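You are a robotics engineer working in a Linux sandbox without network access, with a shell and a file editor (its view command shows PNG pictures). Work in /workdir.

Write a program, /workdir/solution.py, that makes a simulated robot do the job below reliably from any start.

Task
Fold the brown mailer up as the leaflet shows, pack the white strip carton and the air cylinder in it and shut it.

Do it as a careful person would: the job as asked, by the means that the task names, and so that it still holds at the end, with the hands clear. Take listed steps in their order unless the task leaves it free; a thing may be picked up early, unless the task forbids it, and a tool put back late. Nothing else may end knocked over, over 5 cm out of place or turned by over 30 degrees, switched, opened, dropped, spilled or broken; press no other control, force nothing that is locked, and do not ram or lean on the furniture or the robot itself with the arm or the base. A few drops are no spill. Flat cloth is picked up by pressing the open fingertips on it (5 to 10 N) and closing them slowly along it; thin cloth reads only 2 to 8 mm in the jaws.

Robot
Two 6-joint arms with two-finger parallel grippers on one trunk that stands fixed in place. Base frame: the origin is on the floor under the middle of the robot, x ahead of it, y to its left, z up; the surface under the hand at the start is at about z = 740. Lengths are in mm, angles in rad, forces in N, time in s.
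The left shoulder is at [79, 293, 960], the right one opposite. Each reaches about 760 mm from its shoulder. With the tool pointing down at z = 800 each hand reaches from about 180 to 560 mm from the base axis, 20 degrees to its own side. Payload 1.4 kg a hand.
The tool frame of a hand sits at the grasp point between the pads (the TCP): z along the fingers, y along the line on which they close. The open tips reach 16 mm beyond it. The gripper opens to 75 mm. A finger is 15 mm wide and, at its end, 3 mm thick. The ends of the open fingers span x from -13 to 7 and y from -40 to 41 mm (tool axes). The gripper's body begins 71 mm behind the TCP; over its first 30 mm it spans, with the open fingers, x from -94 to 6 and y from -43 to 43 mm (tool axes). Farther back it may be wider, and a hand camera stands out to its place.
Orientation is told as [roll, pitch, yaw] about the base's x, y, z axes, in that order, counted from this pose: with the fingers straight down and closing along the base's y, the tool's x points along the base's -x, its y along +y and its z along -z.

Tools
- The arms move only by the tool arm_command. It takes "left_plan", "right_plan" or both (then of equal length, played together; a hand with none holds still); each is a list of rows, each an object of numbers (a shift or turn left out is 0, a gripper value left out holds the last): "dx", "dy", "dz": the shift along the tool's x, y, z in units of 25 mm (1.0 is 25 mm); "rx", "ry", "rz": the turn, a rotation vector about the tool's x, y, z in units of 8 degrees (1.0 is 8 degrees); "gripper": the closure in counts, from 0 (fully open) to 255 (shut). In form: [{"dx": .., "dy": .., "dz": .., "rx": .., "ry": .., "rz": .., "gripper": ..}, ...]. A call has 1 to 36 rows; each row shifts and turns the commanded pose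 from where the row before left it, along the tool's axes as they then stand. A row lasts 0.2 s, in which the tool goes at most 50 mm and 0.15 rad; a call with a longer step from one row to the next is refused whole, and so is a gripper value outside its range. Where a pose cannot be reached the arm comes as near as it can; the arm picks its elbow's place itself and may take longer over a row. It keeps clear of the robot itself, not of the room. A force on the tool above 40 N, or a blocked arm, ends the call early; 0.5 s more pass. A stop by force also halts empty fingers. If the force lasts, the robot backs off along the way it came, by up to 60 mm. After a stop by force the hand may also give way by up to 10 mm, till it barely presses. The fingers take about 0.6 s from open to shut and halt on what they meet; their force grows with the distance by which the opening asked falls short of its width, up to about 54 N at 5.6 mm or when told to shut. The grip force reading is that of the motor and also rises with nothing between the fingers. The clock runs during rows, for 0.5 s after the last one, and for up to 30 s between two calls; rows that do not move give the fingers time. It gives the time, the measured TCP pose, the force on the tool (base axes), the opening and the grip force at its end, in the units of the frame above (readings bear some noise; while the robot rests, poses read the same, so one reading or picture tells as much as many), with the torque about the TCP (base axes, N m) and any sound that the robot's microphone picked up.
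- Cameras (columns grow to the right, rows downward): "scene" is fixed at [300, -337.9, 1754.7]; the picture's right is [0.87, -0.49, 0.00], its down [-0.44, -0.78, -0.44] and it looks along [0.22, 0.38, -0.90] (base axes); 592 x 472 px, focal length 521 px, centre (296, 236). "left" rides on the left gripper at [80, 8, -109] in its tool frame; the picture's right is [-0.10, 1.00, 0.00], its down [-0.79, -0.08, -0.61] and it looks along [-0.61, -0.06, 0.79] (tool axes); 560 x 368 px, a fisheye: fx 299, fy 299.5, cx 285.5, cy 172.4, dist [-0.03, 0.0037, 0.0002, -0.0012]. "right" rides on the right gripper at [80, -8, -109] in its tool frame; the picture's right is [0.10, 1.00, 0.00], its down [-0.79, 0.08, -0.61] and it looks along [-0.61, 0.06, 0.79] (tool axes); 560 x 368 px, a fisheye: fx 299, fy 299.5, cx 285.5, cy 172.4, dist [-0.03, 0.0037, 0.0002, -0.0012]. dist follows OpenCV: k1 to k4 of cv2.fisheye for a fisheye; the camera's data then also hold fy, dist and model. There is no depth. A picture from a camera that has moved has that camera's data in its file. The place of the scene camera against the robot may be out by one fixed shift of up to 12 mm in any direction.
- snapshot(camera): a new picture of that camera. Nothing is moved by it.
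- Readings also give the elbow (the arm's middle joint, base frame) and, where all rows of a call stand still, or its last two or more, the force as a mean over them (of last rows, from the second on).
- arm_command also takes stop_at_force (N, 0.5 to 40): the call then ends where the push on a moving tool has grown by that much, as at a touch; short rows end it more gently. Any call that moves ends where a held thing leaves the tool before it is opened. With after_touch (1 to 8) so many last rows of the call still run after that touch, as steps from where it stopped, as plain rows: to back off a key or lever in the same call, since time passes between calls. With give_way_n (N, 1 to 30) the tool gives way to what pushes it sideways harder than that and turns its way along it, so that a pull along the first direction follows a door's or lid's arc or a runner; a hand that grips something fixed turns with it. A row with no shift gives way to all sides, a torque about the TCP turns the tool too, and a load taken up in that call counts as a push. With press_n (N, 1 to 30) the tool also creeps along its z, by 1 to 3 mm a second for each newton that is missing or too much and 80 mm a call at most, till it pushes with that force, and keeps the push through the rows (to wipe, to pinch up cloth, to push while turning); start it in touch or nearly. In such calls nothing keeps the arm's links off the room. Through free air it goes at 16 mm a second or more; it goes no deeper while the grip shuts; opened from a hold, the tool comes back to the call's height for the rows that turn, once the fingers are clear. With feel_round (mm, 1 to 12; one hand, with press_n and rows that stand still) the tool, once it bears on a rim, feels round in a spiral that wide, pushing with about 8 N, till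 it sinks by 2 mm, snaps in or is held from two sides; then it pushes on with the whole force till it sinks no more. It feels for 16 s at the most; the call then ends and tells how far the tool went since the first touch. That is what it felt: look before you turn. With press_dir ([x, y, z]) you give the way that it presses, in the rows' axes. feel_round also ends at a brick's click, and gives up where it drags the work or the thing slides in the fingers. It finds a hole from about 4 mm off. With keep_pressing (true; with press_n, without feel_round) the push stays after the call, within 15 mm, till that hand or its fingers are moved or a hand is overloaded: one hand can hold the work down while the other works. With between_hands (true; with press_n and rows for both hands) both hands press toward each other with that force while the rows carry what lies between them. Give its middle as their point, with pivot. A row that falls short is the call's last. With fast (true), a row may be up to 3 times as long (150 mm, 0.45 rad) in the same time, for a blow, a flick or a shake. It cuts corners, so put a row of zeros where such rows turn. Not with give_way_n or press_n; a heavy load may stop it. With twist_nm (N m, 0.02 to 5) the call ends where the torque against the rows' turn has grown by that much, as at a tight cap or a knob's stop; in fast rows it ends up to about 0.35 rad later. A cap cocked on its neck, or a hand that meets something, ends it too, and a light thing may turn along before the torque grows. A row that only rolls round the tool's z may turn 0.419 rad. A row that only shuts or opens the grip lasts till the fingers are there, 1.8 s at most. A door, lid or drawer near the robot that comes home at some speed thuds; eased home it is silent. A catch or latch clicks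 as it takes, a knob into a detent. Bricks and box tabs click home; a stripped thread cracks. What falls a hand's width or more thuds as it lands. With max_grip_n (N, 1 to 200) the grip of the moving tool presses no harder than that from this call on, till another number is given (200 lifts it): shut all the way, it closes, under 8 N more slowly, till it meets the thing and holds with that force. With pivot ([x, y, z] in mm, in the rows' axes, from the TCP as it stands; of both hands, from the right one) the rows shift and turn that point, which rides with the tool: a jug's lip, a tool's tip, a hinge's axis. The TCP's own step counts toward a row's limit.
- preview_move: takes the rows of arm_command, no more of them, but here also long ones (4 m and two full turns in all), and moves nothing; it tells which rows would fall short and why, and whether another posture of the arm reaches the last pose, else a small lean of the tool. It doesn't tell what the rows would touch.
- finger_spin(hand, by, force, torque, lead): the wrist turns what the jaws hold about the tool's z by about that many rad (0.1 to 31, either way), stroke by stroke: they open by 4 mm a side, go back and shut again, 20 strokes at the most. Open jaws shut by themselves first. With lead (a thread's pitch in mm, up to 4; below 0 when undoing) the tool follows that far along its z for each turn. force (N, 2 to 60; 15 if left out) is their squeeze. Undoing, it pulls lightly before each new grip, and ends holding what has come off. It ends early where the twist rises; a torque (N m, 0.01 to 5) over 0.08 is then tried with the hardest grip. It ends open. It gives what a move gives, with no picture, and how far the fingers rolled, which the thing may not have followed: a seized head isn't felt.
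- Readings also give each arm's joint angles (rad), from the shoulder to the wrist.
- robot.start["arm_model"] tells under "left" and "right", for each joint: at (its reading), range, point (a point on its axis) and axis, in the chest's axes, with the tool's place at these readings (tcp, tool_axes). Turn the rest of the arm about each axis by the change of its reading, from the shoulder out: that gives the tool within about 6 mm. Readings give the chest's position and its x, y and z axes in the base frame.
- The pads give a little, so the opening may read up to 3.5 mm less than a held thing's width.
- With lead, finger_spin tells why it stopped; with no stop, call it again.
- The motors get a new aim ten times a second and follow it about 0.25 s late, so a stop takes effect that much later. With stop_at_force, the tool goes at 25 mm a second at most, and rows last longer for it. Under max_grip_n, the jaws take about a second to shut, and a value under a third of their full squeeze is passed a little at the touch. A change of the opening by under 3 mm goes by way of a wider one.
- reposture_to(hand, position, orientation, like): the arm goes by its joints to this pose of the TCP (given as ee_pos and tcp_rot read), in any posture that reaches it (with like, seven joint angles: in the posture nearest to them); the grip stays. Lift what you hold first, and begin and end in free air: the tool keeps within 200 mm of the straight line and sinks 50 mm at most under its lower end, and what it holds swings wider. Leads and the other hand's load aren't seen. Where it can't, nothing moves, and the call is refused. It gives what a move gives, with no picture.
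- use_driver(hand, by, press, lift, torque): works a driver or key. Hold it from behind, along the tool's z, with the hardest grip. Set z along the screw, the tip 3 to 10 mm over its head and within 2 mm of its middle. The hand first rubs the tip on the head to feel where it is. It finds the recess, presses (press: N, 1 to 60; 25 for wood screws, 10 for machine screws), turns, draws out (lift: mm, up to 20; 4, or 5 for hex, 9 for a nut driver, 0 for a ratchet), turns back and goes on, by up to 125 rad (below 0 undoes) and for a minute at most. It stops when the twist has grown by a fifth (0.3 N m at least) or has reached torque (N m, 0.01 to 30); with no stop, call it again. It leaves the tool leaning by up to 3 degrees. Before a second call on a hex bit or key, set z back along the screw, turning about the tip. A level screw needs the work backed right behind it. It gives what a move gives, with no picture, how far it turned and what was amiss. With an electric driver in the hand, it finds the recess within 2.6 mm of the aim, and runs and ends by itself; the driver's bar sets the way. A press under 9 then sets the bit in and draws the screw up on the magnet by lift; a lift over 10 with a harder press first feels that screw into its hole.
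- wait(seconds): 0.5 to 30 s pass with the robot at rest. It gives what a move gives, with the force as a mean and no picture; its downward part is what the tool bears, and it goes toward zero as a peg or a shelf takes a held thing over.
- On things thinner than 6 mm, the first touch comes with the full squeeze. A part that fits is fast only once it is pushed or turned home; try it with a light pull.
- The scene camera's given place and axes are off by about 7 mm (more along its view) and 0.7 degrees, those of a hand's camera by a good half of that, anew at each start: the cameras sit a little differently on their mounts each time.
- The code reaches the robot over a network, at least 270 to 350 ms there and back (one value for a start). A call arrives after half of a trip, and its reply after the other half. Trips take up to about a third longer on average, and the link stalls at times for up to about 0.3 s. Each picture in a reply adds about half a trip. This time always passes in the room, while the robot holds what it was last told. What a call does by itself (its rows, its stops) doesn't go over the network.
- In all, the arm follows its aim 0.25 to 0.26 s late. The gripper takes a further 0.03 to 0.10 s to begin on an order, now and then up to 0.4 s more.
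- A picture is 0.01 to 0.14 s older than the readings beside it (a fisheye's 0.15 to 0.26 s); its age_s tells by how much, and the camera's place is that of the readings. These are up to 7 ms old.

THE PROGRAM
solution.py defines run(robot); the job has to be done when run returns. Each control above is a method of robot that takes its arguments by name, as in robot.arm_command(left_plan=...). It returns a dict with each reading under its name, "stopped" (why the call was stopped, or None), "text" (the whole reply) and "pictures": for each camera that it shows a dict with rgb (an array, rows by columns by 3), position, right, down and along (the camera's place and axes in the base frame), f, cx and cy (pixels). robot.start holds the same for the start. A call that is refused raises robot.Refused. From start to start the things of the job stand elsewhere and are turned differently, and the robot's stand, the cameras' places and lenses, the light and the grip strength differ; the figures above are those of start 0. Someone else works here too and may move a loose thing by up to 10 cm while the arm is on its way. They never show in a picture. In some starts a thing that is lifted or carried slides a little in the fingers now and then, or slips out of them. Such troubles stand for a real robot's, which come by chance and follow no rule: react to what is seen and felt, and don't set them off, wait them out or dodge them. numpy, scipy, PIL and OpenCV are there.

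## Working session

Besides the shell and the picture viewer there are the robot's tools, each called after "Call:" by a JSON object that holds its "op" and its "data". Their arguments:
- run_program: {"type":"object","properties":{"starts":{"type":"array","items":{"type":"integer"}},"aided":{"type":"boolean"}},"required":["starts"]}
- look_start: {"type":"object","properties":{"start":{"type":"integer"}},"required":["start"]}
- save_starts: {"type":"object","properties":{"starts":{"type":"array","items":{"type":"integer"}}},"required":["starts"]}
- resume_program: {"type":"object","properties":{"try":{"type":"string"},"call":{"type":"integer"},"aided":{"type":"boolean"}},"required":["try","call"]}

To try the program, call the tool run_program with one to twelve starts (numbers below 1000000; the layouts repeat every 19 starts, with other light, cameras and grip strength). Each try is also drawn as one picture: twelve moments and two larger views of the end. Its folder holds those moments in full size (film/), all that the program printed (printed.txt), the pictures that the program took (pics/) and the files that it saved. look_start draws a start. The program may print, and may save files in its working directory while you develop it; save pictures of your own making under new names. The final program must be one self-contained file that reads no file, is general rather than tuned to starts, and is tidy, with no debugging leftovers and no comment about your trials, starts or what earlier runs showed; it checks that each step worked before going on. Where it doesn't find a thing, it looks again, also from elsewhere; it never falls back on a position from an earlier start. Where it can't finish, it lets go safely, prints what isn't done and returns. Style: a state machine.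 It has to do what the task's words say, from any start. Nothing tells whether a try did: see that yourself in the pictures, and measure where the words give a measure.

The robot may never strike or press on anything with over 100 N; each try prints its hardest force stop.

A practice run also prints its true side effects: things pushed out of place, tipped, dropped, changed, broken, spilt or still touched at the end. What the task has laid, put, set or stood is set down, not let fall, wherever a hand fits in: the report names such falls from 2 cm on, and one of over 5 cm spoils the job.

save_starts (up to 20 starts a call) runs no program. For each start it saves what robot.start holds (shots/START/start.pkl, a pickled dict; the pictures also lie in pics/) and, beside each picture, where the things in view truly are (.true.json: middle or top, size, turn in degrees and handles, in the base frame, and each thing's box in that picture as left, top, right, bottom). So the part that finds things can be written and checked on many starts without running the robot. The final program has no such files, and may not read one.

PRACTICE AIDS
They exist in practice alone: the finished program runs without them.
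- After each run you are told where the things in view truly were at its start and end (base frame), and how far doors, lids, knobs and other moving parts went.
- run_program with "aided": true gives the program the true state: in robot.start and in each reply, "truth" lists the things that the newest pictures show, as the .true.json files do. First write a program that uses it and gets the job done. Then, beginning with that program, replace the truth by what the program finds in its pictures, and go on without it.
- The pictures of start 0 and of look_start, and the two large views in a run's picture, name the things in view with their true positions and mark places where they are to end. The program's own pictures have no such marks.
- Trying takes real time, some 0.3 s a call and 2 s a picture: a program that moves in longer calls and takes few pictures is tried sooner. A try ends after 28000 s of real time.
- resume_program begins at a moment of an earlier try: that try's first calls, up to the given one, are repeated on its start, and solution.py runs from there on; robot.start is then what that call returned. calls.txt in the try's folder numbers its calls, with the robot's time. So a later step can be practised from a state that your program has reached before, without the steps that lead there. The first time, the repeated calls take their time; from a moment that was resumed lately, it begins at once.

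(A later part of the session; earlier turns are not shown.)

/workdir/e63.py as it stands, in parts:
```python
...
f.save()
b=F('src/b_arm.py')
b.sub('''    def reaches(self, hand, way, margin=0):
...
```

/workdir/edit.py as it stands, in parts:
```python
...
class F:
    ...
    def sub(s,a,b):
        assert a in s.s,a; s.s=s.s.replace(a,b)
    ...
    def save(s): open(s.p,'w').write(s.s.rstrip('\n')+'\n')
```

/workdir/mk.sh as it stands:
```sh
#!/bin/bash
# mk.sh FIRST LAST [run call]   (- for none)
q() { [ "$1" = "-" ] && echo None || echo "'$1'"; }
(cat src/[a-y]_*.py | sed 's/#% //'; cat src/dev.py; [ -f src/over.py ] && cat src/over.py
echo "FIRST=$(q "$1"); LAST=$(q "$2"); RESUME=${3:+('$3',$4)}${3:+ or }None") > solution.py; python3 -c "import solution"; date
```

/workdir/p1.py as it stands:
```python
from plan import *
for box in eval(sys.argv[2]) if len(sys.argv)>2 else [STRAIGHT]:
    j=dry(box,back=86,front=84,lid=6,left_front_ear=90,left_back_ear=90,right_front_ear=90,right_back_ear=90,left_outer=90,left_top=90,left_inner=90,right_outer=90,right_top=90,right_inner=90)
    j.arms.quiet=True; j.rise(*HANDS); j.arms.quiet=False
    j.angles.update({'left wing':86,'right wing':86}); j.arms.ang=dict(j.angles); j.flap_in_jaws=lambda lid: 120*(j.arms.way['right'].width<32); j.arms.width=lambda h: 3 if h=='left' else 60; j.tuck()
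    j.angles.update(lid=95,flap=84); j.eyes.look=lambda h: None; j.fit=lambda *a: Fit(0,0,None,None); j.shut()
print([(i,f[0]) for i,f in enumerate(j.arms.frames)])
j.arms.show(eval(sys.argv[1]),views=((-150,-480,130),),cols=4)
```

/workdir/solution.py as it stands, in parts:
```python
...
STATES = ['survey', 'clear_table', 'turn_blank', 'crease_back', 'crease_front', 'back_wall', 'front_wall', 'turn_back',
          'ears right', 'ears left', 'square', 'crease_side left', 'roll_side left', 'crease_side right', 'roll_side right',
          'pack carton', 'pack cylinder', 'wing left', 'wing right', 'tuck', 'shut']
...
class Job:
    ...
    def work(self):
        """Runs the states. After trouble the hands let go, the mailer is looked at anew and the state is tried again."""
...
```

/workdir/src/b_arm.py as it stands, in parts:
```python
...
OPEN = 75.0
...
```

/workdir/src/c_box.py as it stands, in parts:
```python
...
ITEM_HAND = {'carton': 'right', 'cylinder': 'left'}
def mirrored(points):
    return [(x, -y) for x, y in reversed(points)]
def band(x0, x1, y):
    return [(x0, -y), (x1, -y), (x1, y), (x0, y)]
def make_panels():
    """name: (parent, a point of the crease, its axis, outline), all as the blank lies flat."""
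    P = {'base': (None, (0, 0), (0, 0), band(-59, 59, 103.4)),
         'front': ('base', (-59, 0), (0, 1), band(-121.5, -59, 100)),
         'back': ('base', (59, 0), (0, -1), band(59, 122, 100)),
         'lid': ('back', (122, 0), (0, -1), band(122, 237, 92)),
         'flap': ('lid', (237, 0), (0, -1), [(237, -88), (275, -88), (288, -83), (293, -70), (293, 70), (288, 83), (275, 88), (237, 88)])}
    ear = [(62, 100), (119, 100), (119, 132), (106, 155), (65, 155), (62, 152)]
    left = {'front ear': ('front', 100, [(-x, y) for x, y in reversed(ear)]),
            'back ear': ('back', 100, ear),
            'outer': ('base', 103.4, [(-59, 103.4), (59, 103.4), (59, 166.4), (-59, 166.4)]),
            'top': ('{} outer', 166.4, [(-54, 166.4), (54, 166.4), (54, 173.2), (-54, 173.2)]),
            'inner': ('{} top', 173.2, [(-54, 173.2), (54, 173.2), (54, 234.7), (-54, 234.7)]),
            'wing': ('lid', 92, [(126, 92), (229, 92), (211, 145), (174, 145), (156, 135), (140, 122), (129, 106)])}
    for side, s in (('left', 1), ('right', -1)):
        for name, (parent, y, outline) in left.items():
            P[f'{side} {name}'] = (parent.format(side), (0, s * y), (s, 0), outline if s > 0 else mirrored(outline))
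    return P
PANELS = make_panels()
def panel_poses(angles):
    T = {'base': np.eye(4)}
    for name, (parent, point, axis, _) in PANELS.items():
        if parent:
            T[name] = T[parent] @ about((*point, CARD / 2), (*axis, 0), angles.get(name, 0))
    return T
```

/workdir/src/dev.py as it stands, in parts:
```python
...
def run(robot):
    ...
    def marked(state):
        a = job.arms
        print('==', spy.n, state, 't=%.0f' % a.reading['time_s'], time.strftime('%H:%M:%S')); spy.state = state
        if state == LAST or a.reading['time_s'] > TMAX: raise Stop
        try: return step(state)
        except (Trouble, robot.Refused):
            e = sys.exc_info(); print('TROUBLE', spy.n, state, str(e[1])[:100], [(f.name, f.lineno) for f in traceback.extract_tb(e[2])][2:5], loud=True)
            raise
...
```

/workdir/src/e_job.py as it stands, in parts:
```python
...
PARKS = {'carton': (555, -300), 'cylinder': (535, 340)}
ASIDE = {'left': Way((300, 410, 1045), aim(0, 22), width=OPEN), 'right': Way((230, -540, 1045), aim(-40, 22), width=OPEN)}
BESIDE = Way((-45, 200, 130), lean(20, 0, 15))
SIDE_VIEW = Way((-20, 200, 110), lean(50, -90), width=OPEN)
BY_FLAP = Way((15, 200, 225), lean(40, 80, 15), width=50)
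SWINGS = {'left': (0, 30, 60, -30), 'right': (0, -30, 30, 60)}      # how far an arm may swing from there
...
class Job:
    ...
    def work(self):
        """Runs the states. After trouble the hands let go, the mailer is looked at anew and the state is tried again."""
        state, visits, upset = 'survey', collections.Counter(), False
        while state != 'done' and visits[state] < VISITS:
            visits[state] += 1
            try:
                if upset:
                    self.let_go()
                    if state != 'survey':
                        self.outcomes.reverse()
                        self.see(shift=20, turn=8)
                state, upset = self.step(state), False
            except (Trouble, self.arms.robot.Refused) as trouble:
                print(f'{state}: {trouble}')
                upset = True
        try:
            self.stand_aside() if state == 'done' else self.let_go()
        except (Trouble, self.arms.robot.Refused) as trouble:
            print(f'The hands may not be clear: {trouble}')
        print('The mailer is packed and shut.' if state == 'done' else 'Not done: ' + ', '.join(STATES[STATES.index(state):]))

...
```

```bash
cd /workdir; cat src/d_see.py
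```

```text
# ---------------------------------------------------------------- the pictures

DESK = np.array([(x, y, TABLE) for x, y in [(260, -330), (420, -330), (570, -330), (570, 0), (570, 380), (420, 380), (260, 380), (260, 0)]])
FINGER_ENDS = np.array([[6, 39.3, 15.5], [6, -39.3, 15.5]])
HAND_BALLS = [(0, 38, 10, 12), (0, -38, 10, 12), (-15, 40, -22, 30), (-15, -40, -22, 30), (-15, 25, -65, 38), (-15, -25, -65, 38), (-68, 25, -65, 42),
              (-68, -25, -65, 42), (-45, 0, -120, 42), (-45, 0, -170, 42), (5, 0, -120, 16), (30, 0, -120, 16), (55, 0, -120, 16), (83, 0, -118, 27)]
HAND_SKIN = np.array([np.add(ball[:3], ball[3] * d) for ball in HAND_BALLS for d in np.vstack([np.eye(3), -np.eye(3)])])
# What is printed on each item's top: its size, its blue patches and its dark patches (x0, x1, y0, y1, depth of shade).
PRINTS = {'carton': ((148, 42), [(-75, -52, -23, 23, 1)],
                     [(-75, -52, -23, 23, .3), (-44, 67, 4, 14, .8), (-44, 26, -13, -7, .3), (35, 64, -17, -3, .8)]),
          'cylinder': ((90, 30), [(-33, -25, -4, 4, 1), (25, 33, -4, 4, 1)],
                       [(-46, 46, -16, 16, .2), (-20, 20, -7, 7, 0), (-17, 17, -4, 4, .35), (-46, -38, -16, 16, 1), (38, 46, -16, 16, 1)])}


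def make_rims(step=6):
    """Points along the outline of each panel as the blank lies flat: panel number, place and outward normal."""
    rims = []
    for k, (_, _, _, outline) in enumerate(PANELS.values()):
        corners = np.c_[outline, np.zeros(len(outline))]
        for a, b in zip(corners, np.roll(corners, -1, axis=0)):
            count = round(np.linalg.norm(b - a) / step)
            rims += [(k, a + (b - a) * (i + .5) / count, np.cross(unit(b - a), (0, 0, 1))) for i in range(count) if count > 1]
    return [np.array(column) for column in zip(*rims)]


RIM_PANEL, RIM_POINT, RIM_NORMAL = make_rims()


def placed(box, angles, panels, points):
    """Where points of the flat blank come to be, each on its panel."""
    T = (box @ np.array(list(panel_poses(angles).values())))[panels]
    return np.einsum('nij,nj->ni', T[:, :3, :3], points) + T[:, :3, 3]


def sample(image, uv):
    uv = uv.astype(np.float32)
    return cv2.remap(image, uv[..., 0], uv[..., 1], cv2.INTER_LINEAR)


def white(pixels):
    """The colour of the bright pixels that are least brown."""
    pixels = pixels[pixels[:, 0] > .6 * np.percentile(pixels[:, 0], 85)]
    warmth = np.log(pixels[:, 0] / pixels[:, 2])
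    return np.median(pixels[warmth < np.percentile(warmth, 10) + .12], axis=0).astype(np.float32)


def likeness(image, pattern, least):
    """Normalised correlation at each place, in which a contrast below `least` counts for little."""
    pattern = pattern - pattern.mean()
    mean = cv2.blur(image, pattern.shape[::-1])
    spread = np.maximum(cv2.blur(image * image, pattern.shape[::-1]) - mean * mean, 0) + least ** 2
    return np.maximum(cv2.filter2D(image, -1, pattern), 0) / np.sqrt(spread * pattern.size * (pattern ** 2).sum())


def paint(size, patches, grain):
    x, y = np.meshgrid(*[(np.arange(4 * n) + .5 - 2 * n) * grain / 4 for n in 2 * (np.array(size) / grain / 2).astype(int) + 1])
    image = np.zeros(x.shape, np.float32)
    for x0, x1, y0, y1, shade in patches:
        image[(x0 < x) & (x < x1) & (y0 < y) & (y < y1)] = shade
    return cv2.resize(cv2.GaussianBlur(image, (0, 0), 6 / grain), None, fx=.25, fy=.25, interpolation=cv2.INTER_AREA)


class View:
    """A picture with its camera's pose. `card` is 1 where card shows, -1 where none does and 0 where that can't be told."""

    def __init__(self, picture, T, limbs):
        self.picture, self.T, self.shape = picture, T, picture['rgb'].shape[:2]
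        hidden = np.zeros(self.shape, np.uint8)
        for *centre, radius in limbs:
            P = apply(inv(T), centre)
            if P[2] > 1.5 * radius:
                cv2.circle(hidden, lens(picture, P).astype(int).tolist(), int(picture['f'] * (radius + 6) / P[2]), 1, -1)
        self.free = hidden == 0
        rgb = picture['rgb'].astype(np.float32) + 1
        desk, whole = rgb[(self.fill([self.pixels(DESK)]) > 0) & self.free], white(rgb.reshape(-1, 3))
        desk = white(desk) if len(desk) > 5000 else whole
        self.rgb = rgb / (desk if desk[0] / desk[2] < 1.2 * whole[0] / whole[2] else whole) + .04
        self.warmth = np.log(self.rgb[..., 0] / self.rgb[..., 2])
        card = np.clip((cv2.GaussianBlur(self.warmth, (0, 0), .7) - .2) / .12, -1, 1)
        self.card = card * (self.free & np.where(card > 0, self.rgb[..., 0] > .2, self.rgb.max(-1) > .5))

    def pixels(self, P):
        return lens(self.picture, apply(inv(self.T), P))

    def fill(self, polygons):
        mask = np.zeros(self.shape, np.uint8)
        for uv in polygons:
            cv2.fillPoly(mask, [np.clip(uv * 16, -1e5, 1e5).astype(np.int32)], 1, shift=4)
        return mask

    def cover(self, box, angles):
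        """The mailer's silhouette."""
        uv = self.pixels(placed(box, angles, OUTLINE_PANEL, OUTLINE_POINT))
        return self.fill(np.split(uv, np.flatnonzero(np.diff(OUTLINE_PANEL)) + 1))

    def rim(self, box, angles):
        """The points that make up the silhouette: their panels, places, pixels and outward normals in the picture."""
        at = lambda shift: self.pixels(placed(box, angles, RIM_PANEL, RIM_POINT + shift))
        uv = at(0)
        normal = (at(np.cross(RIM_NORMAL, (0, 0, 1))) - uv) @ [[0, -1], [1, 0]]
        normal *= (np.sign(((at(RIM_NORMAL) - uv) * normal).sum(1)) / (np.linalg.norm(normal, axis=1) + 1e-9))[:, None]
        face = (((at((0, 0, CARD)) - uv) * normal).sum(1) > 0)[:, None] * np.array([0, 0, CARD])
        uv = at(face)
        covered = sample(self.cover(box, angles), uv[:, None] + normal[:, None] * np.array([-4, 2.5, 5])[:, None])
        keep = (covered == (1, 0, 0)).all(1)
        return RIM_PANEL[keep], (RIM_POINT + face)[keep], uv[keep], normal[keep]

    def shown(self, box, angles):
        """The share of the silhouette that no arm hides."""
        return sample(np.uint8(self.free), self.rim(box, angles)[2][None]).mean()

    def edges(self, box, angles, reach):
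        """The same, with the pixels at which the card is seen to end, up to `reach` pixels away."""
        panels, points, uv, normal = self.rim(box, angles)
        if not len(uv):
            return panels, points, uv, normal
        steps = np.arange(-reach - 4, reach + 4.1, .5)
        line = uv[:, None] + normal[:, None] * steps[:, None]
        card, blue = sample(self.card, line), sample(np.ascontiguousarray(self.rgb[..., 2]), line)
        drop = ndimage.correlate1d(card, np.r_[np.ones(6), 0, -np.ones(6)] / 12)[:, 8:-8]
        i, j = np.arange(len(uv)), (drop - .1 * np.abs(steps[8:-8]) / reach).argmax(1) + 8
        rise = np.maximum(np.diff(blue[i[:, None], j[:, None] + np.arange(-5, 6)]), 0) ** 2
        found = uv + normal * (steps[j] + rise @ np.arange(-2.25, 2.3, .5) / (rise.sum(1) + 1e-9))[:, None]
        keep = (card[i, j - 5] > .5) & (card[i, j + 5] < -.5) & (blue[i, j + 5] > 1.15 * blue[i, j - 5])
        return panels[keep], points[keep], found[keep], normal[keep]

    def search(self, layers, score, centre, reach, yaws, grain):
        """The pose on a level plane, near the centre, at which the score of the turned top view is highest."""
        half = int((reach + 80) / grain)
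        steps = np.arange(-2 * half, 2 * half + 1) * grain / 2
        uv = self.pixels(np.dstack([*np.meshgrid(steps, steps), np.zeros((len(steps),) * 2)]) + centre)
        tops = [cv2.GaussianBlur(sample(layer.astype(np.float32), uv), (0, 0), .8) for layer in layers]
        near = np.hypot(*np.meshgrid(steps[::2], steps[::2])) < reach
        best = []
        for yaw in yaws:
            turn = 2 * rz(yaw)[:2, :2]
            warp = np.c_[turn, 2 * half - turn @ (half, half)]
            scores = near * score(*[cv2.warpAffine(top, warp, near.shape, flags=cv2.WARP_INVERSE_MAP | cv2.INTER_LINEAR) for top in tops])
            _, value, _, at = cv2.minMaxLoc(scores)
            best.append((value, *(centre + rz(yaw) @ np.r_[np.subtract(at, half), 0] * grain)[:2], yaw))
        value, x, y, yaw = max(best)
        return value, on_table(x, y, yaw)

    def find_blank(self, grain=6):
        """The flat blank's rough pose, or None."""
        shape = np.zeros((91, 111), np.uint8)
        for _, _, _, outline in PANELS.values():
            cv2.fillPoly(shape, [(16 * (np.array(outline) / grain + (55, 45))).astype(np.int32)], 1, shift=4)
        pattern = 2 * shape.astype(np.float32) - cv2.dilate(shape, np.ones((9, 9)))
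        score = lambda card: cv2.filter2D(card, -1, pattern / np.abs(pattern).sum(), borderType=cv2.BORDER_CONSTANT)
        value, T = self.search([self.card], score, (380, 0, TABLE), 480, range(0, 360, 4), grain)
        return T if value > .55 else None

    def find_item(self, name, near, reach, level=0):
        """How well the item's print is matched near a point of the table, and at which pose."""
        size, blue, dark = PRINTS[name]
        layers = [np.clip(-self.warmth - .08, 0, .6) * self.free, np.clip(1.2 - self.rgb[..., 2], 0, 1) * self.free]
        def best(centre, reach, yaws, grain):
            patterns = [paint(size, patches, grain) for patches in (blue, dark)]
            score = lambda a, b: np.sqrt(likeness(a, patterns[0], .03) * likeness(b, patterns[1], .05))
            return self.search(layers, score, (*centre[:2], TABLE + level + ITEMS[name][2]), reach, yaws, grain)
        T = best(near, reach, range(0, 360, 10), 3)[1]
        return best(T[:3, 3], 26, yaw_of(T) + np.arange(-7.5, 7.6, 1.5), 1.25)

    def bare(self):
        """Where the picture shows bare table."""
        light = cv2.GaussianBlur(self.rgb.mean(-1), (0, 0), 1)
        rough = cv2.morphologyEx(light, cv2.MORPH_GRADIENT, np.ones((3, 3)))
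        return ndimage.median_filter(self.free & (light > .6) & (rough < .07) & (cv2.blur(np.ptp(self.rgb, axis=-1), (3, 3)) < .12), 3)

    def finger_end(self, uv):
        """The pixel at which the dark finger ends that is expected near uv, or None."""
        x0, y0, zoom = int(uv[0]) - 28, int(uv[1]) - 24, 4
        grey = cv2.resize(self.rgb[y0:y0 + 60, x0:x0 + 56].max(-1), None, fx=zoom, fy=zoom, interpolation=cv2.INTER_CUBIC)
        dark, light = np.percentile(grey[-8 * zoom:], 10), np.percentile(grey[:30 * zoom], 20)
        for _ in range(2):
            blobs = ndimage.label(grey < (dark + light) / 2)[0]
            if light < 1.5 * dark + .08 or not blobs[-1].any():
                return None
            ys, xs = np.nonzero(blobs == np.bincount(blobs[-1][blobs[-1] > 0]).argmax())
            top, xs = ys.min(), xs[ys < ys.min() + 3 * zoom]
            if top < 5 * zoom or np.ptp(xs) > 10 * zoom:
                return None
            light = np.median(grey[top - 4 * zoom:top - 2 * zoom, max(0, int(xs.mean()) - 3 * zoom):int(xs.mean()) + 3 * zoom])
        return np.array([x0 + (xs.mean() + .5) / zoom - .5, y0 + top / zoom - .5])


def make_outlines(step=30):
    points = [(k, (*p, CARD / 2)) for k, (_, _, _, outline) in enumerate(PANELS.values()) for a, b in zip(outline, outline[1:] + outline[:1])
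              for p in np.linspace(a, b, math.ceil(math.dist(a, b) / step), endpoint=False)]
    return [np.array(column) for column in zip(*points)]


OUTLINE_PANEL, OUTLINE_POINT = make_outlines()


def settle(views, state, size, coarse=True):
    """Fits the mailer to the views. state(u) is its pose and its angles, where u is expected to lie within about 1 of zero.

    Gives u, its covariance, and the share of the visible outline that the picture bears out.
    """
    u = np.zeros(size)
    if coarse:
        def overlap(v):
            return sum((view.card * view.cover(*state(v))).sum() for view in views) - 15 * v @ v
        best = overlap(u)
        for step in (1, .5, .25, .12):
            for _ in range(6):
                before = best
                for change in np.vstack([np.eye(size), -np.eye(size)]) * step:
                    value = overlap(u + change)
                    if value > best:
                        best, u = value, u + change
                if best == before:
                    break
    for reach in (10, 6, 4, 3):
        found = [(view, *view.edges(*state(u), reach)) for view in views]
        def misfit(v):
            box, angles = state(v)
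            return np.concatenate([((view.pixels(placed(box, angles, panels, points)) - uv) * normal).sum(1)
                                   for view, panels, points, uv, normal in found])
        for _ in range(3):
            r = misfit(u)
            J = np.array([misfit(u + d) - r for d in 1e-3 * np.eye(size)]).T / 1e-3
            weight = .5 / (1 + (r / (reach / 4)) ** 2)
            covariance = np.linalg.inv(J.T * weight @ J + np.eye(size))
            u = u - covariance @ (J.T * weight @ r + u)
    visible = sum((np.abs(sample(view.card, (uv + 3 * normal)[None])) > .5).sum() for view in views
                  for _, _, uv, normal in [view.rim(*state(u))] if len(uv))
    return u, covariance, (np.abs(r) < 1.5).sum() / max(visible, 30)


def sighting(view, box):
    """The flat blank's pose in the camera's axes and a square root of its weight, or None if it shows too little."""
    _, _, uv, normal = view.rim(box, {})
    if len(uv) < 40:
        return None
    card, centre = cv2.GaussianBlur(view.card, (0, 0), 3), np.array(view.shape[::-1]) / 2
    shifts = np.array([(x, y) for x in range(-54, 55, 3) for y in range(-54, 55, 3)])
    options = []
    for roll in range(-9, 10, 3):
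        inside, outside = [centre + (uv + d * normal - centre) @ rz(roll)[:2, :2].T + shifts[:, None] for d in (-5, 5)]
        scores = (sample(card, inside) - sample(card, outside)).sum(1)
        options.append((scores.max(), roll, *shifts[scores.argmax()] / view.picture['f']))
    _, roll, right, down = max(options)
    X = pose(R=rot([-down, right, 0]) @ rz(roll)) @ inv(view.T) @ box
    sigma = np.array([20, 20, 20, .08, .08, .08])
    u, covariance, share = settle([view], lambda u: (view.T @ twist(u * sigma) @ X, {}), 6, coarse=False)
    covariance = covariance * np.outer(sigma, sigma) + np.diag([.5, .5, .5, .002, .002, .002]) ** 2
    return (twist(u * sigma) @ X, np.linalg.cholesky(np.linalg.inv(covariance)).T) if share > .6 else None


class Eyes:
    """Takes pictures and finds out where the cameras and hands truly are."""

    def __init__(self, arms):
        self.arms = arms
        self.scene = cam_pose(arms.robot.start['pictures']['scene'])
        self.clutter = self.room = False
        self.wide = None

    def note_room(self, room):
        """Adds pixels of the scene camera that show the table, or the flat things of the job."""
        self.room = self.room | room
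        self.wide = cv2.distanceTransform(np.uint8(self.room), cv2.DIST_L2, 3)

    def clear(self, P, margin=0):
        """Whether the scene camera has seen past these points, and so many pixels round them."""
        return sample(self.wide, lens(self.arms.robot.start['pictures']['scene'], apply(inv(self.scene), P))[None])[0] > margin + .5

    def risk(self, way):
        """A cost for how much of a hand would be low over the table where something may stand."""
        P = apply(way.T, HAND_SKIN)
        return .3 * np.clip(TABLE + 110 - P[:, 2], 0, 50) @ ~self.clear(P, 5)

    def limbs(self, hand):
        """Balls that cover an arm."""
        points = self.arms.model[hand].chain.frames(self.arms.joints(hand))[1]
        balls = [(*P, radius) for k, radius in ((1, 55), (2, 62), (3, 62), (4, 55)) for P in np.linspace(points[k], points[k + 1], 9)]
        return balls + [(*apply(self.arms.tool(hand), ball[:3]), ball[3]) for ball in HAND_BALLS]

    def shade(self, balls):
        """The share of the table that these balls hide from the scene camera."""
        eye, balls = self.scene[:3, 3], np.array(balls)
        rays = [unit(np.subtract((x, y, TABLE), eye)) for x in range(200, 601, 25) for y in range(-400, 401, 25)]
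        return np.mean([(np.linalg.norm(np.cross(balls[:, :3] - eye, ray), axis=1) < balls[:, 3]).any() for ray in rays])

    def look(self, camera):
        picture = self.arms.robot.snapshot(camera=camera)['pictures'][camera]
        limbs = [ball for h in HANDS if h != camera for ball in self.limbs(h)]
        if camera in HANDS:
            return View(picture, self.arms.tool(camera) @ self.arms.model[camera].camera(), limbs)
        view = View(picture, self.scene, limbs)
        view.card[self.clutter] = 0
        return view

    def calibrate(self, box, scene, shots):
        """Fits the errors of arms and cameras to views of the flat blank, (hand, joints, view) each. Gives the blank's pose."""
        models, given = self.arms.model, cam_pose(scene.picture)
        ends = {}
        for h in HANDS:
            views = [view for hand, _, view in shots if hand == h]
            for k, uv in enumerate(lens(views[0].picture, apply(inv(models[h].lens), FINGER_ENDS))):
                found = [end for view in views for end in [view.finger_end(uv)] if end is not None]
                if found:
                    ends[h, k] = views[0].picture, np.median(found, axis=0)
        def unpack(u):
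            errors = {h: ERROR_MEAN + ERROR_SIGMA * u[9 + 24 * k:33 + 24 * k] for k, h in enumerate(HANDS)}
            return box @ pose((50 * u[0], 50 * u[1], 0), rz(5 * u[2])), given @ twist(u[3:9] * [8, 8, 14, .012, .012, .012]), errors
        def misfit(u):
            blank, camera, errors = unpack(u)
            parts = [u] + [3 * (lens(picture, apply(inv(models[h].camera(errors[h])), FINGER_ENDS[k])) - uv) for (h, k), (picture, uv) in ends.items()]
            for h, q, load, (X, weight) in seen:
                E = inv(models[h].tool(q, errors[h], load) @ models[h].camera(errors[h]) if h else camera) @ blank @ inv(X)
                parts.append(weight @ np.r_[E[:3, 3], rotvec(E[:3, :3])])
            return np.concatenate(parts)
        u = np.zeros(57)
        for _ in range(2):
            seen = [(h, q, h and models[h].load(q), found) for h, q, view in [(None, None, scene)] + shots
                    for found in [sighting(view, unpack(u)[0])] if found]
            fit = least_squares(misfit, u, loss='soft_l1', f_scale=2, ftol=1e-3)
            u = fit.x
            blank, scene.T, errors = unpack(u)
            for h, q, view in shots:
                view.T = models[h].tool(q, errors[h]) @ models[h].camera(errors[h])
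        counts = [sum(s[0] == h for s in seen) for h in (None, *HANDS)]
        #% print('calibrate', counts, len(ends), 'cost %.0f' % fit.cost, 'prior %.0f' % (u @ u), 'worst %.1f' % np.abs(fit.fun[57:]).max())
        if counts[0] < 1 or min(counts[1:]) < 4 or fit.cost > 150:
            return None
        self.scene = scene.T
        self.clutter = cv2.dilate(((scene.card > 0) > cv2.dilate(scene.cover(blank, {}), np.ones((9, 9)))).astype(np.uint8), np.ones((5, 5))) > 0
        for h in HANDS:
            models[h].error = errors[h]
            self.arms.sync(h)
        return blank
```

```bash
cd /workdir; cat > final.sh <<'E'
#!/bin/bash
# builds the final solution.py from src/
(cat src/head.txt; cat src/[a-y]_*.py | grep -v '^ *#[@%]'; cat src/tail.txt) > ${1:-solution.py}; python3 -c "import ast,sys; ast.parse(open('${1:-solution.py}').read())"; wc ${1:-solution.py}; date
E
chmod +x final.sh
cat > src/head.txt <<'E'
"""Folds a roll-end mailer from its flat blank, packs a carton and an air cylinder in it and shuts it.

The job is a state machine (see STATES and Job.work). A state does one step, looks at the mailer and is entered again;
it passes on to the next state only once what is seen, felt or heard shows that its step has worked.

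The arms are soft and their readings are off, so they and the cameras are first calibrated on views of the flat blank.
Card springs back, so each crease is bent past its goal and held there for a while. Lengths are in mm, forces in N, and
angles in degrees unless they belong to joints or rotation vectors.
"""
E
cat > src/tail.txt <<'E'


def run(robot):
    Job(robot).work()
E
./final.sh /tmp/fin.py; for w in 100 120 130 140 150; do echo $w $(awk -v w=$w 'length>w' /tmp/fin.py | wc -l); done; python3 -m black --version; python3 -m pyflakes --version; python3 -m pycodestyle --version; python3 -m autopep8 --version; python3 -m yapf --version; python3 --version; grep -n "#@\|#%" src/*.py | grep -v ":[ ]*#[@%]" | head
```

```text
 1754 11973 93886 /tmp/fin.py
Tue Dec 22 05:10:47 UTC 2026
100 253
120 106
130 51
140 24
150 11
Python 3.13.15
src/dev.py:67:            if name == 'snapshot': o.append('#%d %s' % (sum(l[0].startswith('snap') for l in s.log) - 1, k['camera']))
python3.13: No module named black
python3.13: No module named pyflakes
python3.13: No module named pycodestyle
python3.13: No module named autopep8
python3.13: No module named yapf
```

```bash
cd /workdir; cp -r src old/src_061b; cat edit.py; for f in src/[a-e]_*.py; do awk -v f=$f 'length>130 && !/^ *#[@%]/ {print f":"NR": "$0}' $f; done | cut -c5-
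```

```text
import re
class F:
    def __init__(s, path='src/e_job.py'): s.p=path; s.s=open(path).read()
    def find(s,name):
        m=re.search(r'^( *)def %s\(.*?(?=^\1def |^class |^\1@|\Z)'%name,s.s,re.S|re.M); assert m,name; return m
    def rep(s,name,new):
        m=s.find(name); s.s=s.s[:m.start()]+(new.strip('\n')+'\n\n' if new else '')+s.s[m.end():]
    def sub(s,a,b):
        assert a in s.s,a; s.s=s.s.replace(a,b)
    def add(s,new): s.s=s.s.rstrip('\n')+'\n\n'+new.strip('\n')+'\n'
    def save(s): open(s.p,'w').write(s.s.rstrip('\n')+'\n')
b_arm.py:185:         return miss[0] < 1 and miss[1] < .01 and spare > .12 and q[2] > elbow and apply(way.T, HAND_CORNERS)[:, 0].min() > SHOULDERS + margin
b_arm.py:219:             self.reading = self.robot.arm_command(**{h + '_plan': [self.row(h, *row) for row in r[:36]] for h, r in rows.items()}, **options)
b_arm.py:236:         self.asked[hand] = blend(asked[hand][done], asked[hand][done - 1], min(1, max(short[0] / (row[0] + 1), short[1] / (row[1] + .02))))
c_box.py:17:          'flap': ('lid', (237, 0), (0, -1), [(237, -88), (275, -88), (288, -83), (293, -70), (293, 70), (288, 83), (275, 88), (237, 88)])}
d_see.py:5: DESK = np.array([(x, y, TABLE) for x, y in [(260, -330), (420, -330), (570, -330), (570, 0), (570, 380), (420, 380), (260, 380), (260, 0)]])
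d_see.py:7: HAND_BALLS = [(0, 38, 10, 12), (0, -38, 10, 12), (-15, 40, -22, 30), (-15, -40, -22, 30), (-15, 25, -65, 38), (-15, -25, -65, 38), (-68, 25, -65, 42),
d_see.py:8:               (-68, -25, -65, 42), (-45, 0, -120, 42), (-45, 0, -170, 42), (5, 0, -120, 16), (30, 0, -120, 16), (55, 0, -120, 16), (83, 0, -118, 27)]
d_see.py:14:                        [(-46, 46, -16, 16, .2), (-20, 20, -7, 7, 0), (-17, 17, -4, 4, .35), (-46, -38, -16, 16, 1), (38, 46, -16, 16, 1)])}
d_see.py:140:             scores = near * score(*[cv2.warpAffine(top, warp, near.shape, flags=cv2.WARP_INVERSE_MAP | cv2.INTER_LINEAR) for top in tops])
d_see.py:171:         return ndimage.median_filter(self.free & (light > .6) & (rough < .07) & (cv2.blur(np.ptp(self.rgb, axis=-1), (3, 3)) < .12), 3)
d_see.py:191:     points = [(k, (*p, CARD / 2)) for k, (_, _, _, outline) in enumerate(PANELS.values()) for a, b in zip(outline, outline[1:] + outline[:1])
d_see.py:271:         return sample(self.wide, lens(self.arms.robot.start['pictures']['scene'], apply(inv(self.scene), P))[None])[0] > margin + .5
d_see.py:281:         balls = [(*P, radius) for k, radius in ((1, 55), (2, 62), (3, 62), (4, 55)) for P in np.linspace(points[k], points[k + 1], 9)]
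d_see.py:311:             return box @ pose((50 * u[0], 50 * u[1], 0), rz(5 * u[2])), given @ twist(u[3:9] * [8, 8, 14, .012, .012, .012]), errors
d_see.py:314:             parts = [u] + [3 * (lens(picture, apply(inv(models[h].camera(errors[h])), FINGER_ENDS[k])) - uv) for (h, k), (picture, uv) in ends.items()]
d_see.py:333:         self.clutter = cv2.dilate(((scene.card > 0) > cv2.dilate(scene.cover(blank, {}), np.ones((9, 9)))).astype(np.uint8), np.ones((5, 5))) > 0
e_job.py:13: OVER_LID = [Way((-25, 170, 110), lean(25), width=0), Way((-40, 170, 215), lean(10, 0, 20)), Way((-20, 120, 258), lean(10, 0, 35)), Way((10, 0, 258), lean(20, 0, 35))]
e_job.py:14: # Where each item is set down in the mailer, and how far forward it may end. It is set down aslant, for the wrist to clear the lid.
e_job.py:15: PACKING = {'carton': (pose((8, 0, CARD + 4), ry(-10) @ rz(90)), 1), 'cylinder': (pose((-18, 0, CARD + 1.5), ry(-5) @ rz(90)), -48)}
e_job.py:155:         state = lambda u: (flat(u) @ about((59, 0, 0), (0, 1, 0), mean[-1] + sigma[-1] * u[-1]), dict(zip(names, mean + sigma * u[3:])))
e_job.py:163:         loose = {n: scale * max(6, abs(angle - self.angles.get(n, 0)) / 3) for outcome in self.outcomes for n, angle in outcome.items()}
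e_job.py:263:         """Looks for an item all over the table: with the scene camera and the arms out of its way, then with the hand's camera."""
e_job.py:315:                 holds = [Hold(cost + more + self.eyes.risk(end), rolled, end, goal) for more, goal in goals if cost + more < best.cost
e_job.py:317:                 best = next((hold for hold in sorted(holds, key=cheapest) if hold.cost < best.cost and free(hold.end, hold.end.shifted(z=85))), best)
e_job.py:343:             start, wide = grip.moved(self.items[name]), width + 14 if self.inside(name) else width + 22 if abs(grip.R[1, 2]) > .1 else OPEN
e_job.py:361:         """How high the held item goes between two ways: low, in case it slips, where it and the hand pass over bare table alone."""
e_job.py:370:         """Picks an item up and sets it down at one of the goals. Into the mailer it goes from the point via, over the side wall."""
e_job.py:400:         needed = Floor.cells(WORK_AREA) | ndimage.binary_dilation(Floor.cells(*[apply(T, P) for T in stops for P in panels]), iterations=5)
e_job.py:413:             if not (needed & Floor.cells(apply(spot, footprint(name, 6)))).any() and self.eyes.clear(Floor.POINTS[Floor.cells(apply(spot, footprint(name, 20)))]).mean() > .99:
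e_job.py:414:                 options.append((math.hypot(x, y) / 2 + abs(yaw) / 4 + self.eyes.risk(Way((0, 0, 7), aim(0, 20)).moved(spot)), spot))
e_job.py:415:         handy = lambda spot: any(self.arms.reaches(hand, Way((0, 0, 7), aim(0, tilt)).moved(spot), 23, .8) for tilt in (0, 15, 30, 42))
e_job.py:495:             self.move({hand: [pry(0, 0, 14, 6, 0, -8, -1), pry(0, 5, 14, 6, -8, -8, 0), pry(0, 10, 14, 6, -25, -8, 0), pry(0, 11, 16, -15, -25, -8, 0),
e_job.py:497:             self.move({hand: [pry(-15, 42, 58, -10, -15, -1, 0), *[pry(P[1] - y, P[2], 56, -3, -5, 0, 0) for P in arc]]}, step=9, turn=.1)
e_job.py:519:         self.move({'left': [*[arc(a, b, 0, pull=3) for a, b in ((18, 6), (28, 3), (40, 3), (53, 3), (66, 3)) if a > self.angles.get('back', 0)],
e_job.py:583:         clear = [Way((-15, 30, 25), lean(50))] * self.arms.presses('right') + [Way((x, 145, 75), lean(50), width=0), Way((x, 142, 18), lean(56))]
e_job.py:589:         self.move({'right': push((25, 58, 0, 3), (48, 62, 0, 3.5), (70, 60, 8, 4), (90, 58, 12, 4.5), (110, 56, 12, 5.5), (126, 53, 12, 7), (140, 50, 12, 10))}, step=8, turn=.08)
e_job.py:603:         self.arms.go({'right': [Way((-115, 0, 100), aim(min(heading, 0)), width=40).moved(self.box), grip(self.box, 40).shifted(z=55), grip(self.box, 40)]}, rest=1)
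e_job.py:656:         at = lambda a, out, heading, back, f, off=4: on_panel('left front ear', (-83, 142), {**self.angles, 'left front ear': a}, lean(out, heading, 0, back), f, off, width=0)
e_job.py:668:         at = lambda a, out, tilt, f, off=6: on_panel('left back ear', (86, 142), {**self.angles, 'left back ear': a}, lean(out, 0, tilt), f, off, width=0)
e_job.py:696:         self.move({hand: [Way((20, 180, 70), lean(40, 20, 0, 10)), front(66, 150, 0, 14).shifted(z=20), front(66, 70, 0, 14)]}, step=25)
e_job.py:742:         self.move({hand: [arc(38, 72, width=45), arc(42, 66, deep=-25, width=45), Way((-20, 215, 150), lean(15, 0, 18))]}, step=15)
e_job.py:759:         self.expect({**dict(zip(names, (90, 79, 100))), **dict.fromkeys((f'{hand} front ear', f'{hand} back ear'), 90), 'back': 84, 'front': 84},
e_job.py:765:         self.move({hand: [lead(start, 60, 58, 18, width=50)] + [lead(45, 66, 56, 22, 1.2, 0, 54)] * int(start < 40) + [lead(70, 72, 54, 26, 2, 0, 56)]}, step=9)
e_job.py:770:                            ((88, 40, 34, 1.5), (100, 33, 36, 2.5), (112, 28, 37, 3), (124, 23, 38, 3), (136, 18, 38, 2.5), (148, 13, 38, 2), (160, 8, 38, 1))], step=4)
e_job.py:864:         return panel_poses({**self.angles, 'lid': lid - self.angles['back'], 'flap': flap or 0})['lid' if flap is None else 'flap']
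e_job.py:880:         self.move({'left': [BY_FLAP, self.flap_grip(start, flap, 0, 50, 50), self.flap_grip(start, flap, 0, 0, 50)]}, step=25, rest=1)
e_job.py:887:         self.move({'left': [self.flap_grip(start, flap, 4)] + [self.flap_grip(lid, a, 4.5) for a in (16, 35, 55, 75, 92, 110) if a > flap + 10]},
e_job.py:893:         fit = self.fit(self.eyes.look('right'), {**self.angles, 'lid': lid - self.angles['back'], 'flap': 112}, {'lid': 8, 'flap': 12}, 8, 3)
e_job.py:926:             self.move({'right': [self.wedge_grip(lid, width, along, 1.5).shifted(*ahead * tangent).but(width=None)]}, step=6, rest=1, retries=6)
e_job.py:948:         self.move({'right': [self.wedge_grip(lid, wide, 0, 2.5, tilt).shifted(z=-ahead) for lid, wide, tilt in ((162, width + 7, 35), (164, width + 15, 20))]},
e_job.py:951:         self.move({'right': [self.wedge_grip(lid, 64, 0, down, tilt) for lid, down, tilt in ((169, 3, 6), (176, 5, 0))]}, step=5, retries=6)
```

```bash
cd /workdir; python3 - <<'E'
from edit import F
f=F('src/c_box.py')
f.s='\n\n'+f.s.lstrip('\n')
for n in ('def mirrored','def band','def make_panels','PANELS = make','def panel_poses'):
    f.sub('\n'+n,'\n\n\n'+n)
f.save()
f=F('src/b_arm.py'); f.s='\n\n'+f.s.lstrip('\n'); f.save()
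f=F('src/e_job.py'); f.s='\n\n'+f.s.lstrip('\n')
f.sub("width=OPEN)\n\ndef footprint","width=OPEN)\n\n\ndef footprint")
f.sub("        state, visits, upset = 'survey', collections.Counter(), False\n","        state, visits, upset = 'survey', collections.Counter(), False\n        faults = (Trouble, self.arms.robot.Refused, ValueError, IndexError, StopIteration, cv2.error)\n")
f.sub("except (Trouble, self.arms.robot.Refused) as trouble:","except faults as trouble:")
f.save()
f=F('src/dev.py')
f.sub("except (Trouble, robot.Refused):","except (Trouble, robot.Refused, ValueError, IndexError, StopIteration, cv2.error):")
f.save()
E
./mk.sh - -; python3 p1.py 2>&1 | tail -3; python3 q4.py 061_start98 2>&1 | tail -5
```

```text
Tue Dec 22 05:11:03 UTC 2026
    j.arms.show(eval(sys.argv[1]),views=((-150,-480,130),),cols=4)
                     ~~~~~~~~^^^
IndexError: list index out of range
   cylinder 0.0
   height cylinder 35
60 213.7 set_down:3   l-box=4(finger-/right inner)
61 215.2 set_down:4   l-box=-1(finger-/front)
62 217.3 set_down:5   l-box=6(finger-/front)
```

Call:
{"op": "run_program", "data": {"starts": [105,114,115,116,117,119,121,123,124,125,126,128], "aided": true}}

```text
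start 105: the program ran to its end; ended at 2205 s after 632 calls; force stops 0; side effects: none; picture: runs/062_start105/film.png
truly, at the start (base frame, mm): brown mailer middle [421.0, -210.0, 741.0], turned -72.0 degrees; white strip carton middle [613.0, -381.0, 750.0], turned 14.0 degrees; brown mailer inside top [425.0, -209.0, 743.0], turned -72.0 degrees; air cylinder middle [569.0, 239.0, 749.0], turned 120.0 degrees; leaflet middle [345.0, 511.0, 873.0], turned 180.0 degrees; green plug gauge middle [532.0, -628.0, 782.0], turned -90.0 degrees; red plug gauge middle [532.0, -558.0, 782.0], turned -90.0 degrees; brown mailer right front ear middle [375.0, -358.0, 741.0], turned to -0.0 degrees (shut 90.0, open 0.0); brown mailer right inner wall middle [483.0, -405.0, 741.0], turned to 0.0 degrees (shut 90.0, open 0.0); yellow oil bottle middle [562.0, -702.0, 790.0], turned -90.0 degrees; brown mailer right wall top middle [473.0, -372.0, 741.0], turned to 0.0 degrees (shut 90.0, open 0.0); brown mailer right outer wall middle [462.0, -339.0, 741.0], turned to -0.0 degrees (shut 90.0, open 0.0); brown mailer front wall middle [335.0, -238.0, 741.0], turned to 0.0 degrees (shut 90.0, open 0.0)
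truly, at the end (base frame, mm): brown mailer middle [393.0, 16.0, 741.0], turned -92.0 degrees; white strip carton middle [424.0, 2.0, 753.0], turned 88.0 degrees; brown mailer inside top [397.0, 15.0, 743.0], turned -92.0 degrees; air cylinder middle [370.0, 28.0, 752.0], turned 91.0 degrees; leaflet middle [345.0, 513.0, 873.0], turned -180.0 degrees; brown mailer left wall top middle [396.0, 116.0, 805.0], turned to 78.4 degrees (shut 90.0, open 0.0); red plug gauge middle [532.0, -558.0, 782.0], turned -90.0 degrees; brown mailer left front ear middle [359.0, 117.0, 774.0], turned to 89.5 degrees (shut 90.0, open 0.0); brown mailer left outer wall middle [396.0, 119.0, 773.0], turned to 89.6 degrees (shut 90.0, open 0.0); green plug gauge middle [532.0, -628.0, 782.0], turned -90.0 degrees; brown mailer left inner wall middle [396.0, 112.0, 775.0], turned to 100.8 degrees (shut 90.0, open 0.0); brown mailer left lid wing middle [399.0, 107.0, 779.0], turned to 91.2 degrees (shut 90.0, open 0.0); brown mailer left back ear middle [429.0, 115.0, 773.0], turned to 89.5 degrees (shut 90.0, open 0.0)
truly, parts that move: brown mailer right front ear turns from 90 (shut) to 0 (open) degrees: -0 at the start, -6.5 to 146.6 on the way, 89.6 at the end; brown mailer right inner wall turns from 90 (shut) to 0 (open) degrees: 0 at the start, 0 to 134.2 on the way, 100 at the end; brown mailer right wall top turns from 90 (shut) to 0 (open) degrees: 0 at the start, 0 to 81 on the way, 79.3 at the end; brown mailer right outer wall turns from 90 (shut) to 0 (open) degrees: -0 at the start, -0.1 to 90.4 on the way, 89.6 at the end; brown mailer front wall turns from 90 (shut) to 0 (open) degrees: 0 at the start, 0 to 138 on the way, 83.4 at the end; brown mailer left inner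 wall turns from 90 (shut) to 0 (open) degrees: 0 at the start, 0 to 131.6 on the way, 100.8 at the end; brown mailer left back ear turns from 90 (shut) to 0 (open) degrees: 0 at the start, -8.8 to 155.6 on the way, 89.5 at the end; brown mailer left outer wall turns from 90 (shut) to 0 (open) degrees: -0 at the start, -0.5 to 90.8 on the way, 89.6 at the end
TROUBLE 495 tuck the mailer does not look as it should [('tuck', 1788), ('press_lid', 1797), ('review', 1473)]
END tuck t=2205 ['M(393,16,-2.0)', 'LBe=90', 'LFe=90', 'Li=101', 'Lo=90', 'Lt=78', 'Lw=91']

start 114: the program ran to its end; ended at 1060 s after 398 calls; force stops 0; side effects: none; picture: runs/062_start114/film.png
truly, at the start (base frame, mm): brown mailer middle [430.0, 6.0, 741.0], turned -116.0 degrees; white strip carton middle [627.0, -292.0, 750.0], turned -51.0 degrees; brown mailer inside top [433.0, 5.0, 743.0], turned -116.0 degrees; air cylinder middle [553.0, 355.0, 749.0], turned -72.0 degrees; leaflet middle [345.0, 661.0, 873.0], turned 180.0 degrees; green plug gauge middle [532.0, -478.0, 782.0], turned -90.0 degrees; red plug gauge middle [532.0, -408.0, 782.0], turned -90.0 degrees; yellow oil bottle middle [562.0, -552.0, 790.0], turned -90.0 degrees; brown mailer right inner wall middle [339.0, -176.0, 741.0], turned to 0.0 degrees (shut 90.0, open 0.0); brown mailer right wall top middle [354.0, -146.0, 741.0], turned to 0.0 degrees (shut 90.0, open 0.0); brown mailer left front ear middle [406.0, 159.0, 741.0], turned to -0.0 degrees (shut 90.0, open 0.0); brown mailer right outer wall middle [370.0, -114.0, 741.0], turned to -0.0 degrees (shut 90.0, open 0.0)
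truly, at the end (base frame, mm): brown mailer middle [401.0, 26.0, 741.0], turned -91.0 degrees; leaflet middle [345.0, 661.0, 873.0], turned 180.0 degrees; brown mailer left wall top middle [402.0, 126.0, 805.0], turned to 84.1 degrees (shut 90.0, open 0.0); brown mailer left front ear middle [366.0, 126.0, 774.0], turned to 89.6 degrees (shut 90.0, open 0.0); green plug gauge middle [532.0, -478.0, 782.0], turned -90.0 degrees; brown mailer left outer wall middle [402.0, 129.0, 773.0], turned to 89.6 degrees (shut 90.0, open 0.0); brown mailer left inner wall middle [402.0, 122.0, 774.0], turned to 95.2 degrees (shut 90.0, open 0.0); red plug gauge middle [532.0, -408.0, 782.0], turned -90.0 degrees; yellow oil bottle middle [562.0, -552.0, 790.0], turned -90.0 degrees
truly, parts that move: brown mailer right inner wall turns from 90 (shut) to 0 (open) degrees: 0 at the start, -0.1 to 135.1 on the way, 100.8 at the end; brown mailer right wall top turns from 90 (shut) to 0 (open) degrees: 0 at the start, 0 to 80.6 on the way, 78.4 at the end; brown mailer left front ear turns from 90 (shut) to 0 (open) degrees: -0 at the start, -7.3 to 147.6 on the way, 89.6 at the end; brown mailer right outer wall turns from 90 (shut) to 0 (open) degrees: -0 at the start, -0 to 90.4 on the way, 89.6 at the end; brown mailer right back ear turns from 90 (shut) to 0 (open) degrees: 0 at the start, -8.2 to 134.4 on the way, 89.5 at the end; brown mailer left outer wall turns from 90 (shut) to 0 (open) degrees: -0 at the start, -0.7 to 90.5 on the way, 89.6 at the end; brown mailer left wall top turns from 90 (shut) to 0 (open) degrees: 0 at the start, 0 to 87.5 on the way, 84.1 at the end; brown mailer left back ear turns from 90 (shut) to 0 (open) degrees: 0 at the start, -8.2 to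 143.3 on the way, 89.5 at the end
END shut t=1060 ['M(401,26,-1.0)', 'LFe=90', 'Li=95', 'Lo=90', 'Lt=84', 'Lw=89']

start 115: the program ran to its end; ended at 1108 s after 397 calls; force stops 0; side effects: none; picture: runs/062_start115/film.png
truly, at the start (base frame, mm): brown mailer middle [396.0, -80.0, 741.0], turned -123.0 degrees; white strip carton middle [562.0, -358.0, 750.0], turned 16.0 degrees; brown mailer inside top [399.0, -82.0, 743.0], turned -123.0 degrees; air cylinder middle [551.0, 249.0, 749.0], turned 42.0 degrees; leaflet middle [345.0, 561.0, 873.0], turned 180.0 degrees; green plug gauge middle [532.0, -578.0, 782.0], turned -90.0 degrees; red plug gauge middle [532.0, -508.0, 782.0], turned -90.0 degrees; yellow oil bottle middle [562.0, -652.0, 790.0], turned -90.0 degrees; brown mailer right inner wall middle [285.0, -251.0, 741.0], turned to 0.0 degrees (shut 90.0, open 0.0); brown mailer right wall top middle [304.0, -223.0, 741.0], turned to 0.0 degrees (shut 90.0, open 0.0); brown mailer right lid wing middle [484.0, -275.0, 741.0], turned to 0.0 degrees (shut 90.0, open 0.0); brown mailer right back ear middle [402.0, -234.0, 741.0], turned to 0.0 degrees (shut 90.0, open 0.0); brown mailer right outer wall middle [323.0, -193.0, 741.0], turned to -0.0 degrees (shut 90.0, open 0.0); brown mailer left front ear middle [389.0, 74.0, 741.0], turned to -0.0 degrees (shut 90.0, open 0.0)
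truly, at the end (base frame, mm): brown mailer middle [415.0, 24.0, 741.0], turned -91.0 degrees; leaflet middle [345.0, 561.0, 873.0], turned 180.0 degrees; brown mailer left wall top middle [417.0, 124.0, 805.0], turned to 79.1 degrees (shut 90.0, open 0.0); brown mailer left front ear middle [380.0, 125.0, 774.0], turned to 89.5 degrees (shut 90.0, open 0.0); red plug gauge middle [532.0, -508.0, 782.0], turned -90.0 degrees; green plug gauge middle [532.0, -578.0, 782.0], turned -90.0 degrees; brown mailer left outer wall middle [417.0, 128.0, 773.0], turned to 89.6 degrees (shut 90.0, open 0.0); brown mailer left inner wall middle [416.0, 121.0, 775.0], turned to 100.2 degrees (shut 90.0, open 0.0)
truly, parts that move: brown mailer right inner wall turns from 90 (shut) to 0 (open) degrees: 0 at the start, -0.1 to 135.2 on the way, 100.3 at the end; brown mailer right wall top turns from 90 (shut) to 0 (open) degrees: 0 at the start, 0 to 80.8 on the way, 79 at the end; brown mailer right lid wing turns from 90 (shut) to 0 (open) degrees: 0 at the start, 0 to 143.6 on the way, 89.1 at the end; brown mailer right back ear turns from 90 (shut) to 0 (open) degrees: 0 at the start, -6.7 to 137 on the way, 89.5 at the end; brown mailer right outer wall turns from 90 (shut) to 0 (open) degrees: -0 at the start, -0 to 90.4 on the way, 89.6 at the end; brown mailer left front ear turns from 90 (shut) to 0 (open) degrees: -0 at the start, -9 to 149.3 on the way, 89.5 at the end; brown mailer left outer wall turns from 90 (shut) to 0 (open) degrees: -0 at the start, -0.7 to 90.5 on the way, 89.6 at the end; brown mailer left wall top turns from 90 (shut) to 0 (open) degrees: 0 at the start, 0 to 80 on the way, 79.1 at the end
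END shut t=1108 ['M(415,24,-1.0)', 'LFe=90', 'Li=100', 'Lo=90', 'Lt=79']

start 116: the program ran to its end; ended at 1091 s after 410 calls; force stops 0; side effects: none; picture: runs/062_start116/film.png
truly, at the start (base frame, mm): brown mailer middle [296.0, -91.0, 741.0], turned -73.0 degrees; white strip carton middle [532.0, -256.0, 750.0], turned -169.0 degrees; brown mailer inside top [300.0, -90.0, 743.0], turned -73.0 degrees; air cylinder middle [354.0, 269.0, 749.0], turned 126.0 degrees; brown mailer left wall top middle [245.0, 71.0, 741.0], turned to 0.0 degrees (shut 90.0, open 0.0); brown mailer left inner wall middle [234.0, 104.0, 741.0], turned to 0.0 degrees (shut 90.0, open 0.0); brown mailer left outer wall middle [255.0, 38.0, 741.0], turned to -0.0 degrees (shut 90.0, open 0.0); brown mailer left back ear middle [343.0, 56.0, 741.0], turned to 0.0 degrees (shut 90.0, open 0.0); brown mailer left front ear middle [173.0, 3.0, 741.0], turned to -0.0 degrees (shut 90.0, open 0.0); brown mailer right outer wall middle [336.0, -220.0, 741.0], turned to -0.0 degrees (shut 90.0, open 0.0); brown mailer right wall top middle [347.0, -253.0, 741.0], turned to 0.0 degrees (shut 90.0, open 0.0); brown mailer right inner wall middle [357.0, -286.0, 741.0], turned to 0.0 degrees (shut 90.0, open 0.0); brown mailer right front ear middle [249.0, -238.0, 741.0], turned to -0.0 degrees (shut 90.0, open 0.0); brown mailer left lid wing middle [433.0, 73.0, 741.0], turned to 0.0 degrees (shut 90.0, open 0.0); brown mailer right back ear middle [419.0, -185.0, 741.0], turned to 0.0 degrees (shut 90.0, open 0.0); brown mailer back wall middle [382.0, -64.0, 741.0], turned to -0.0 degrees (shut 90.0, open 0.0)
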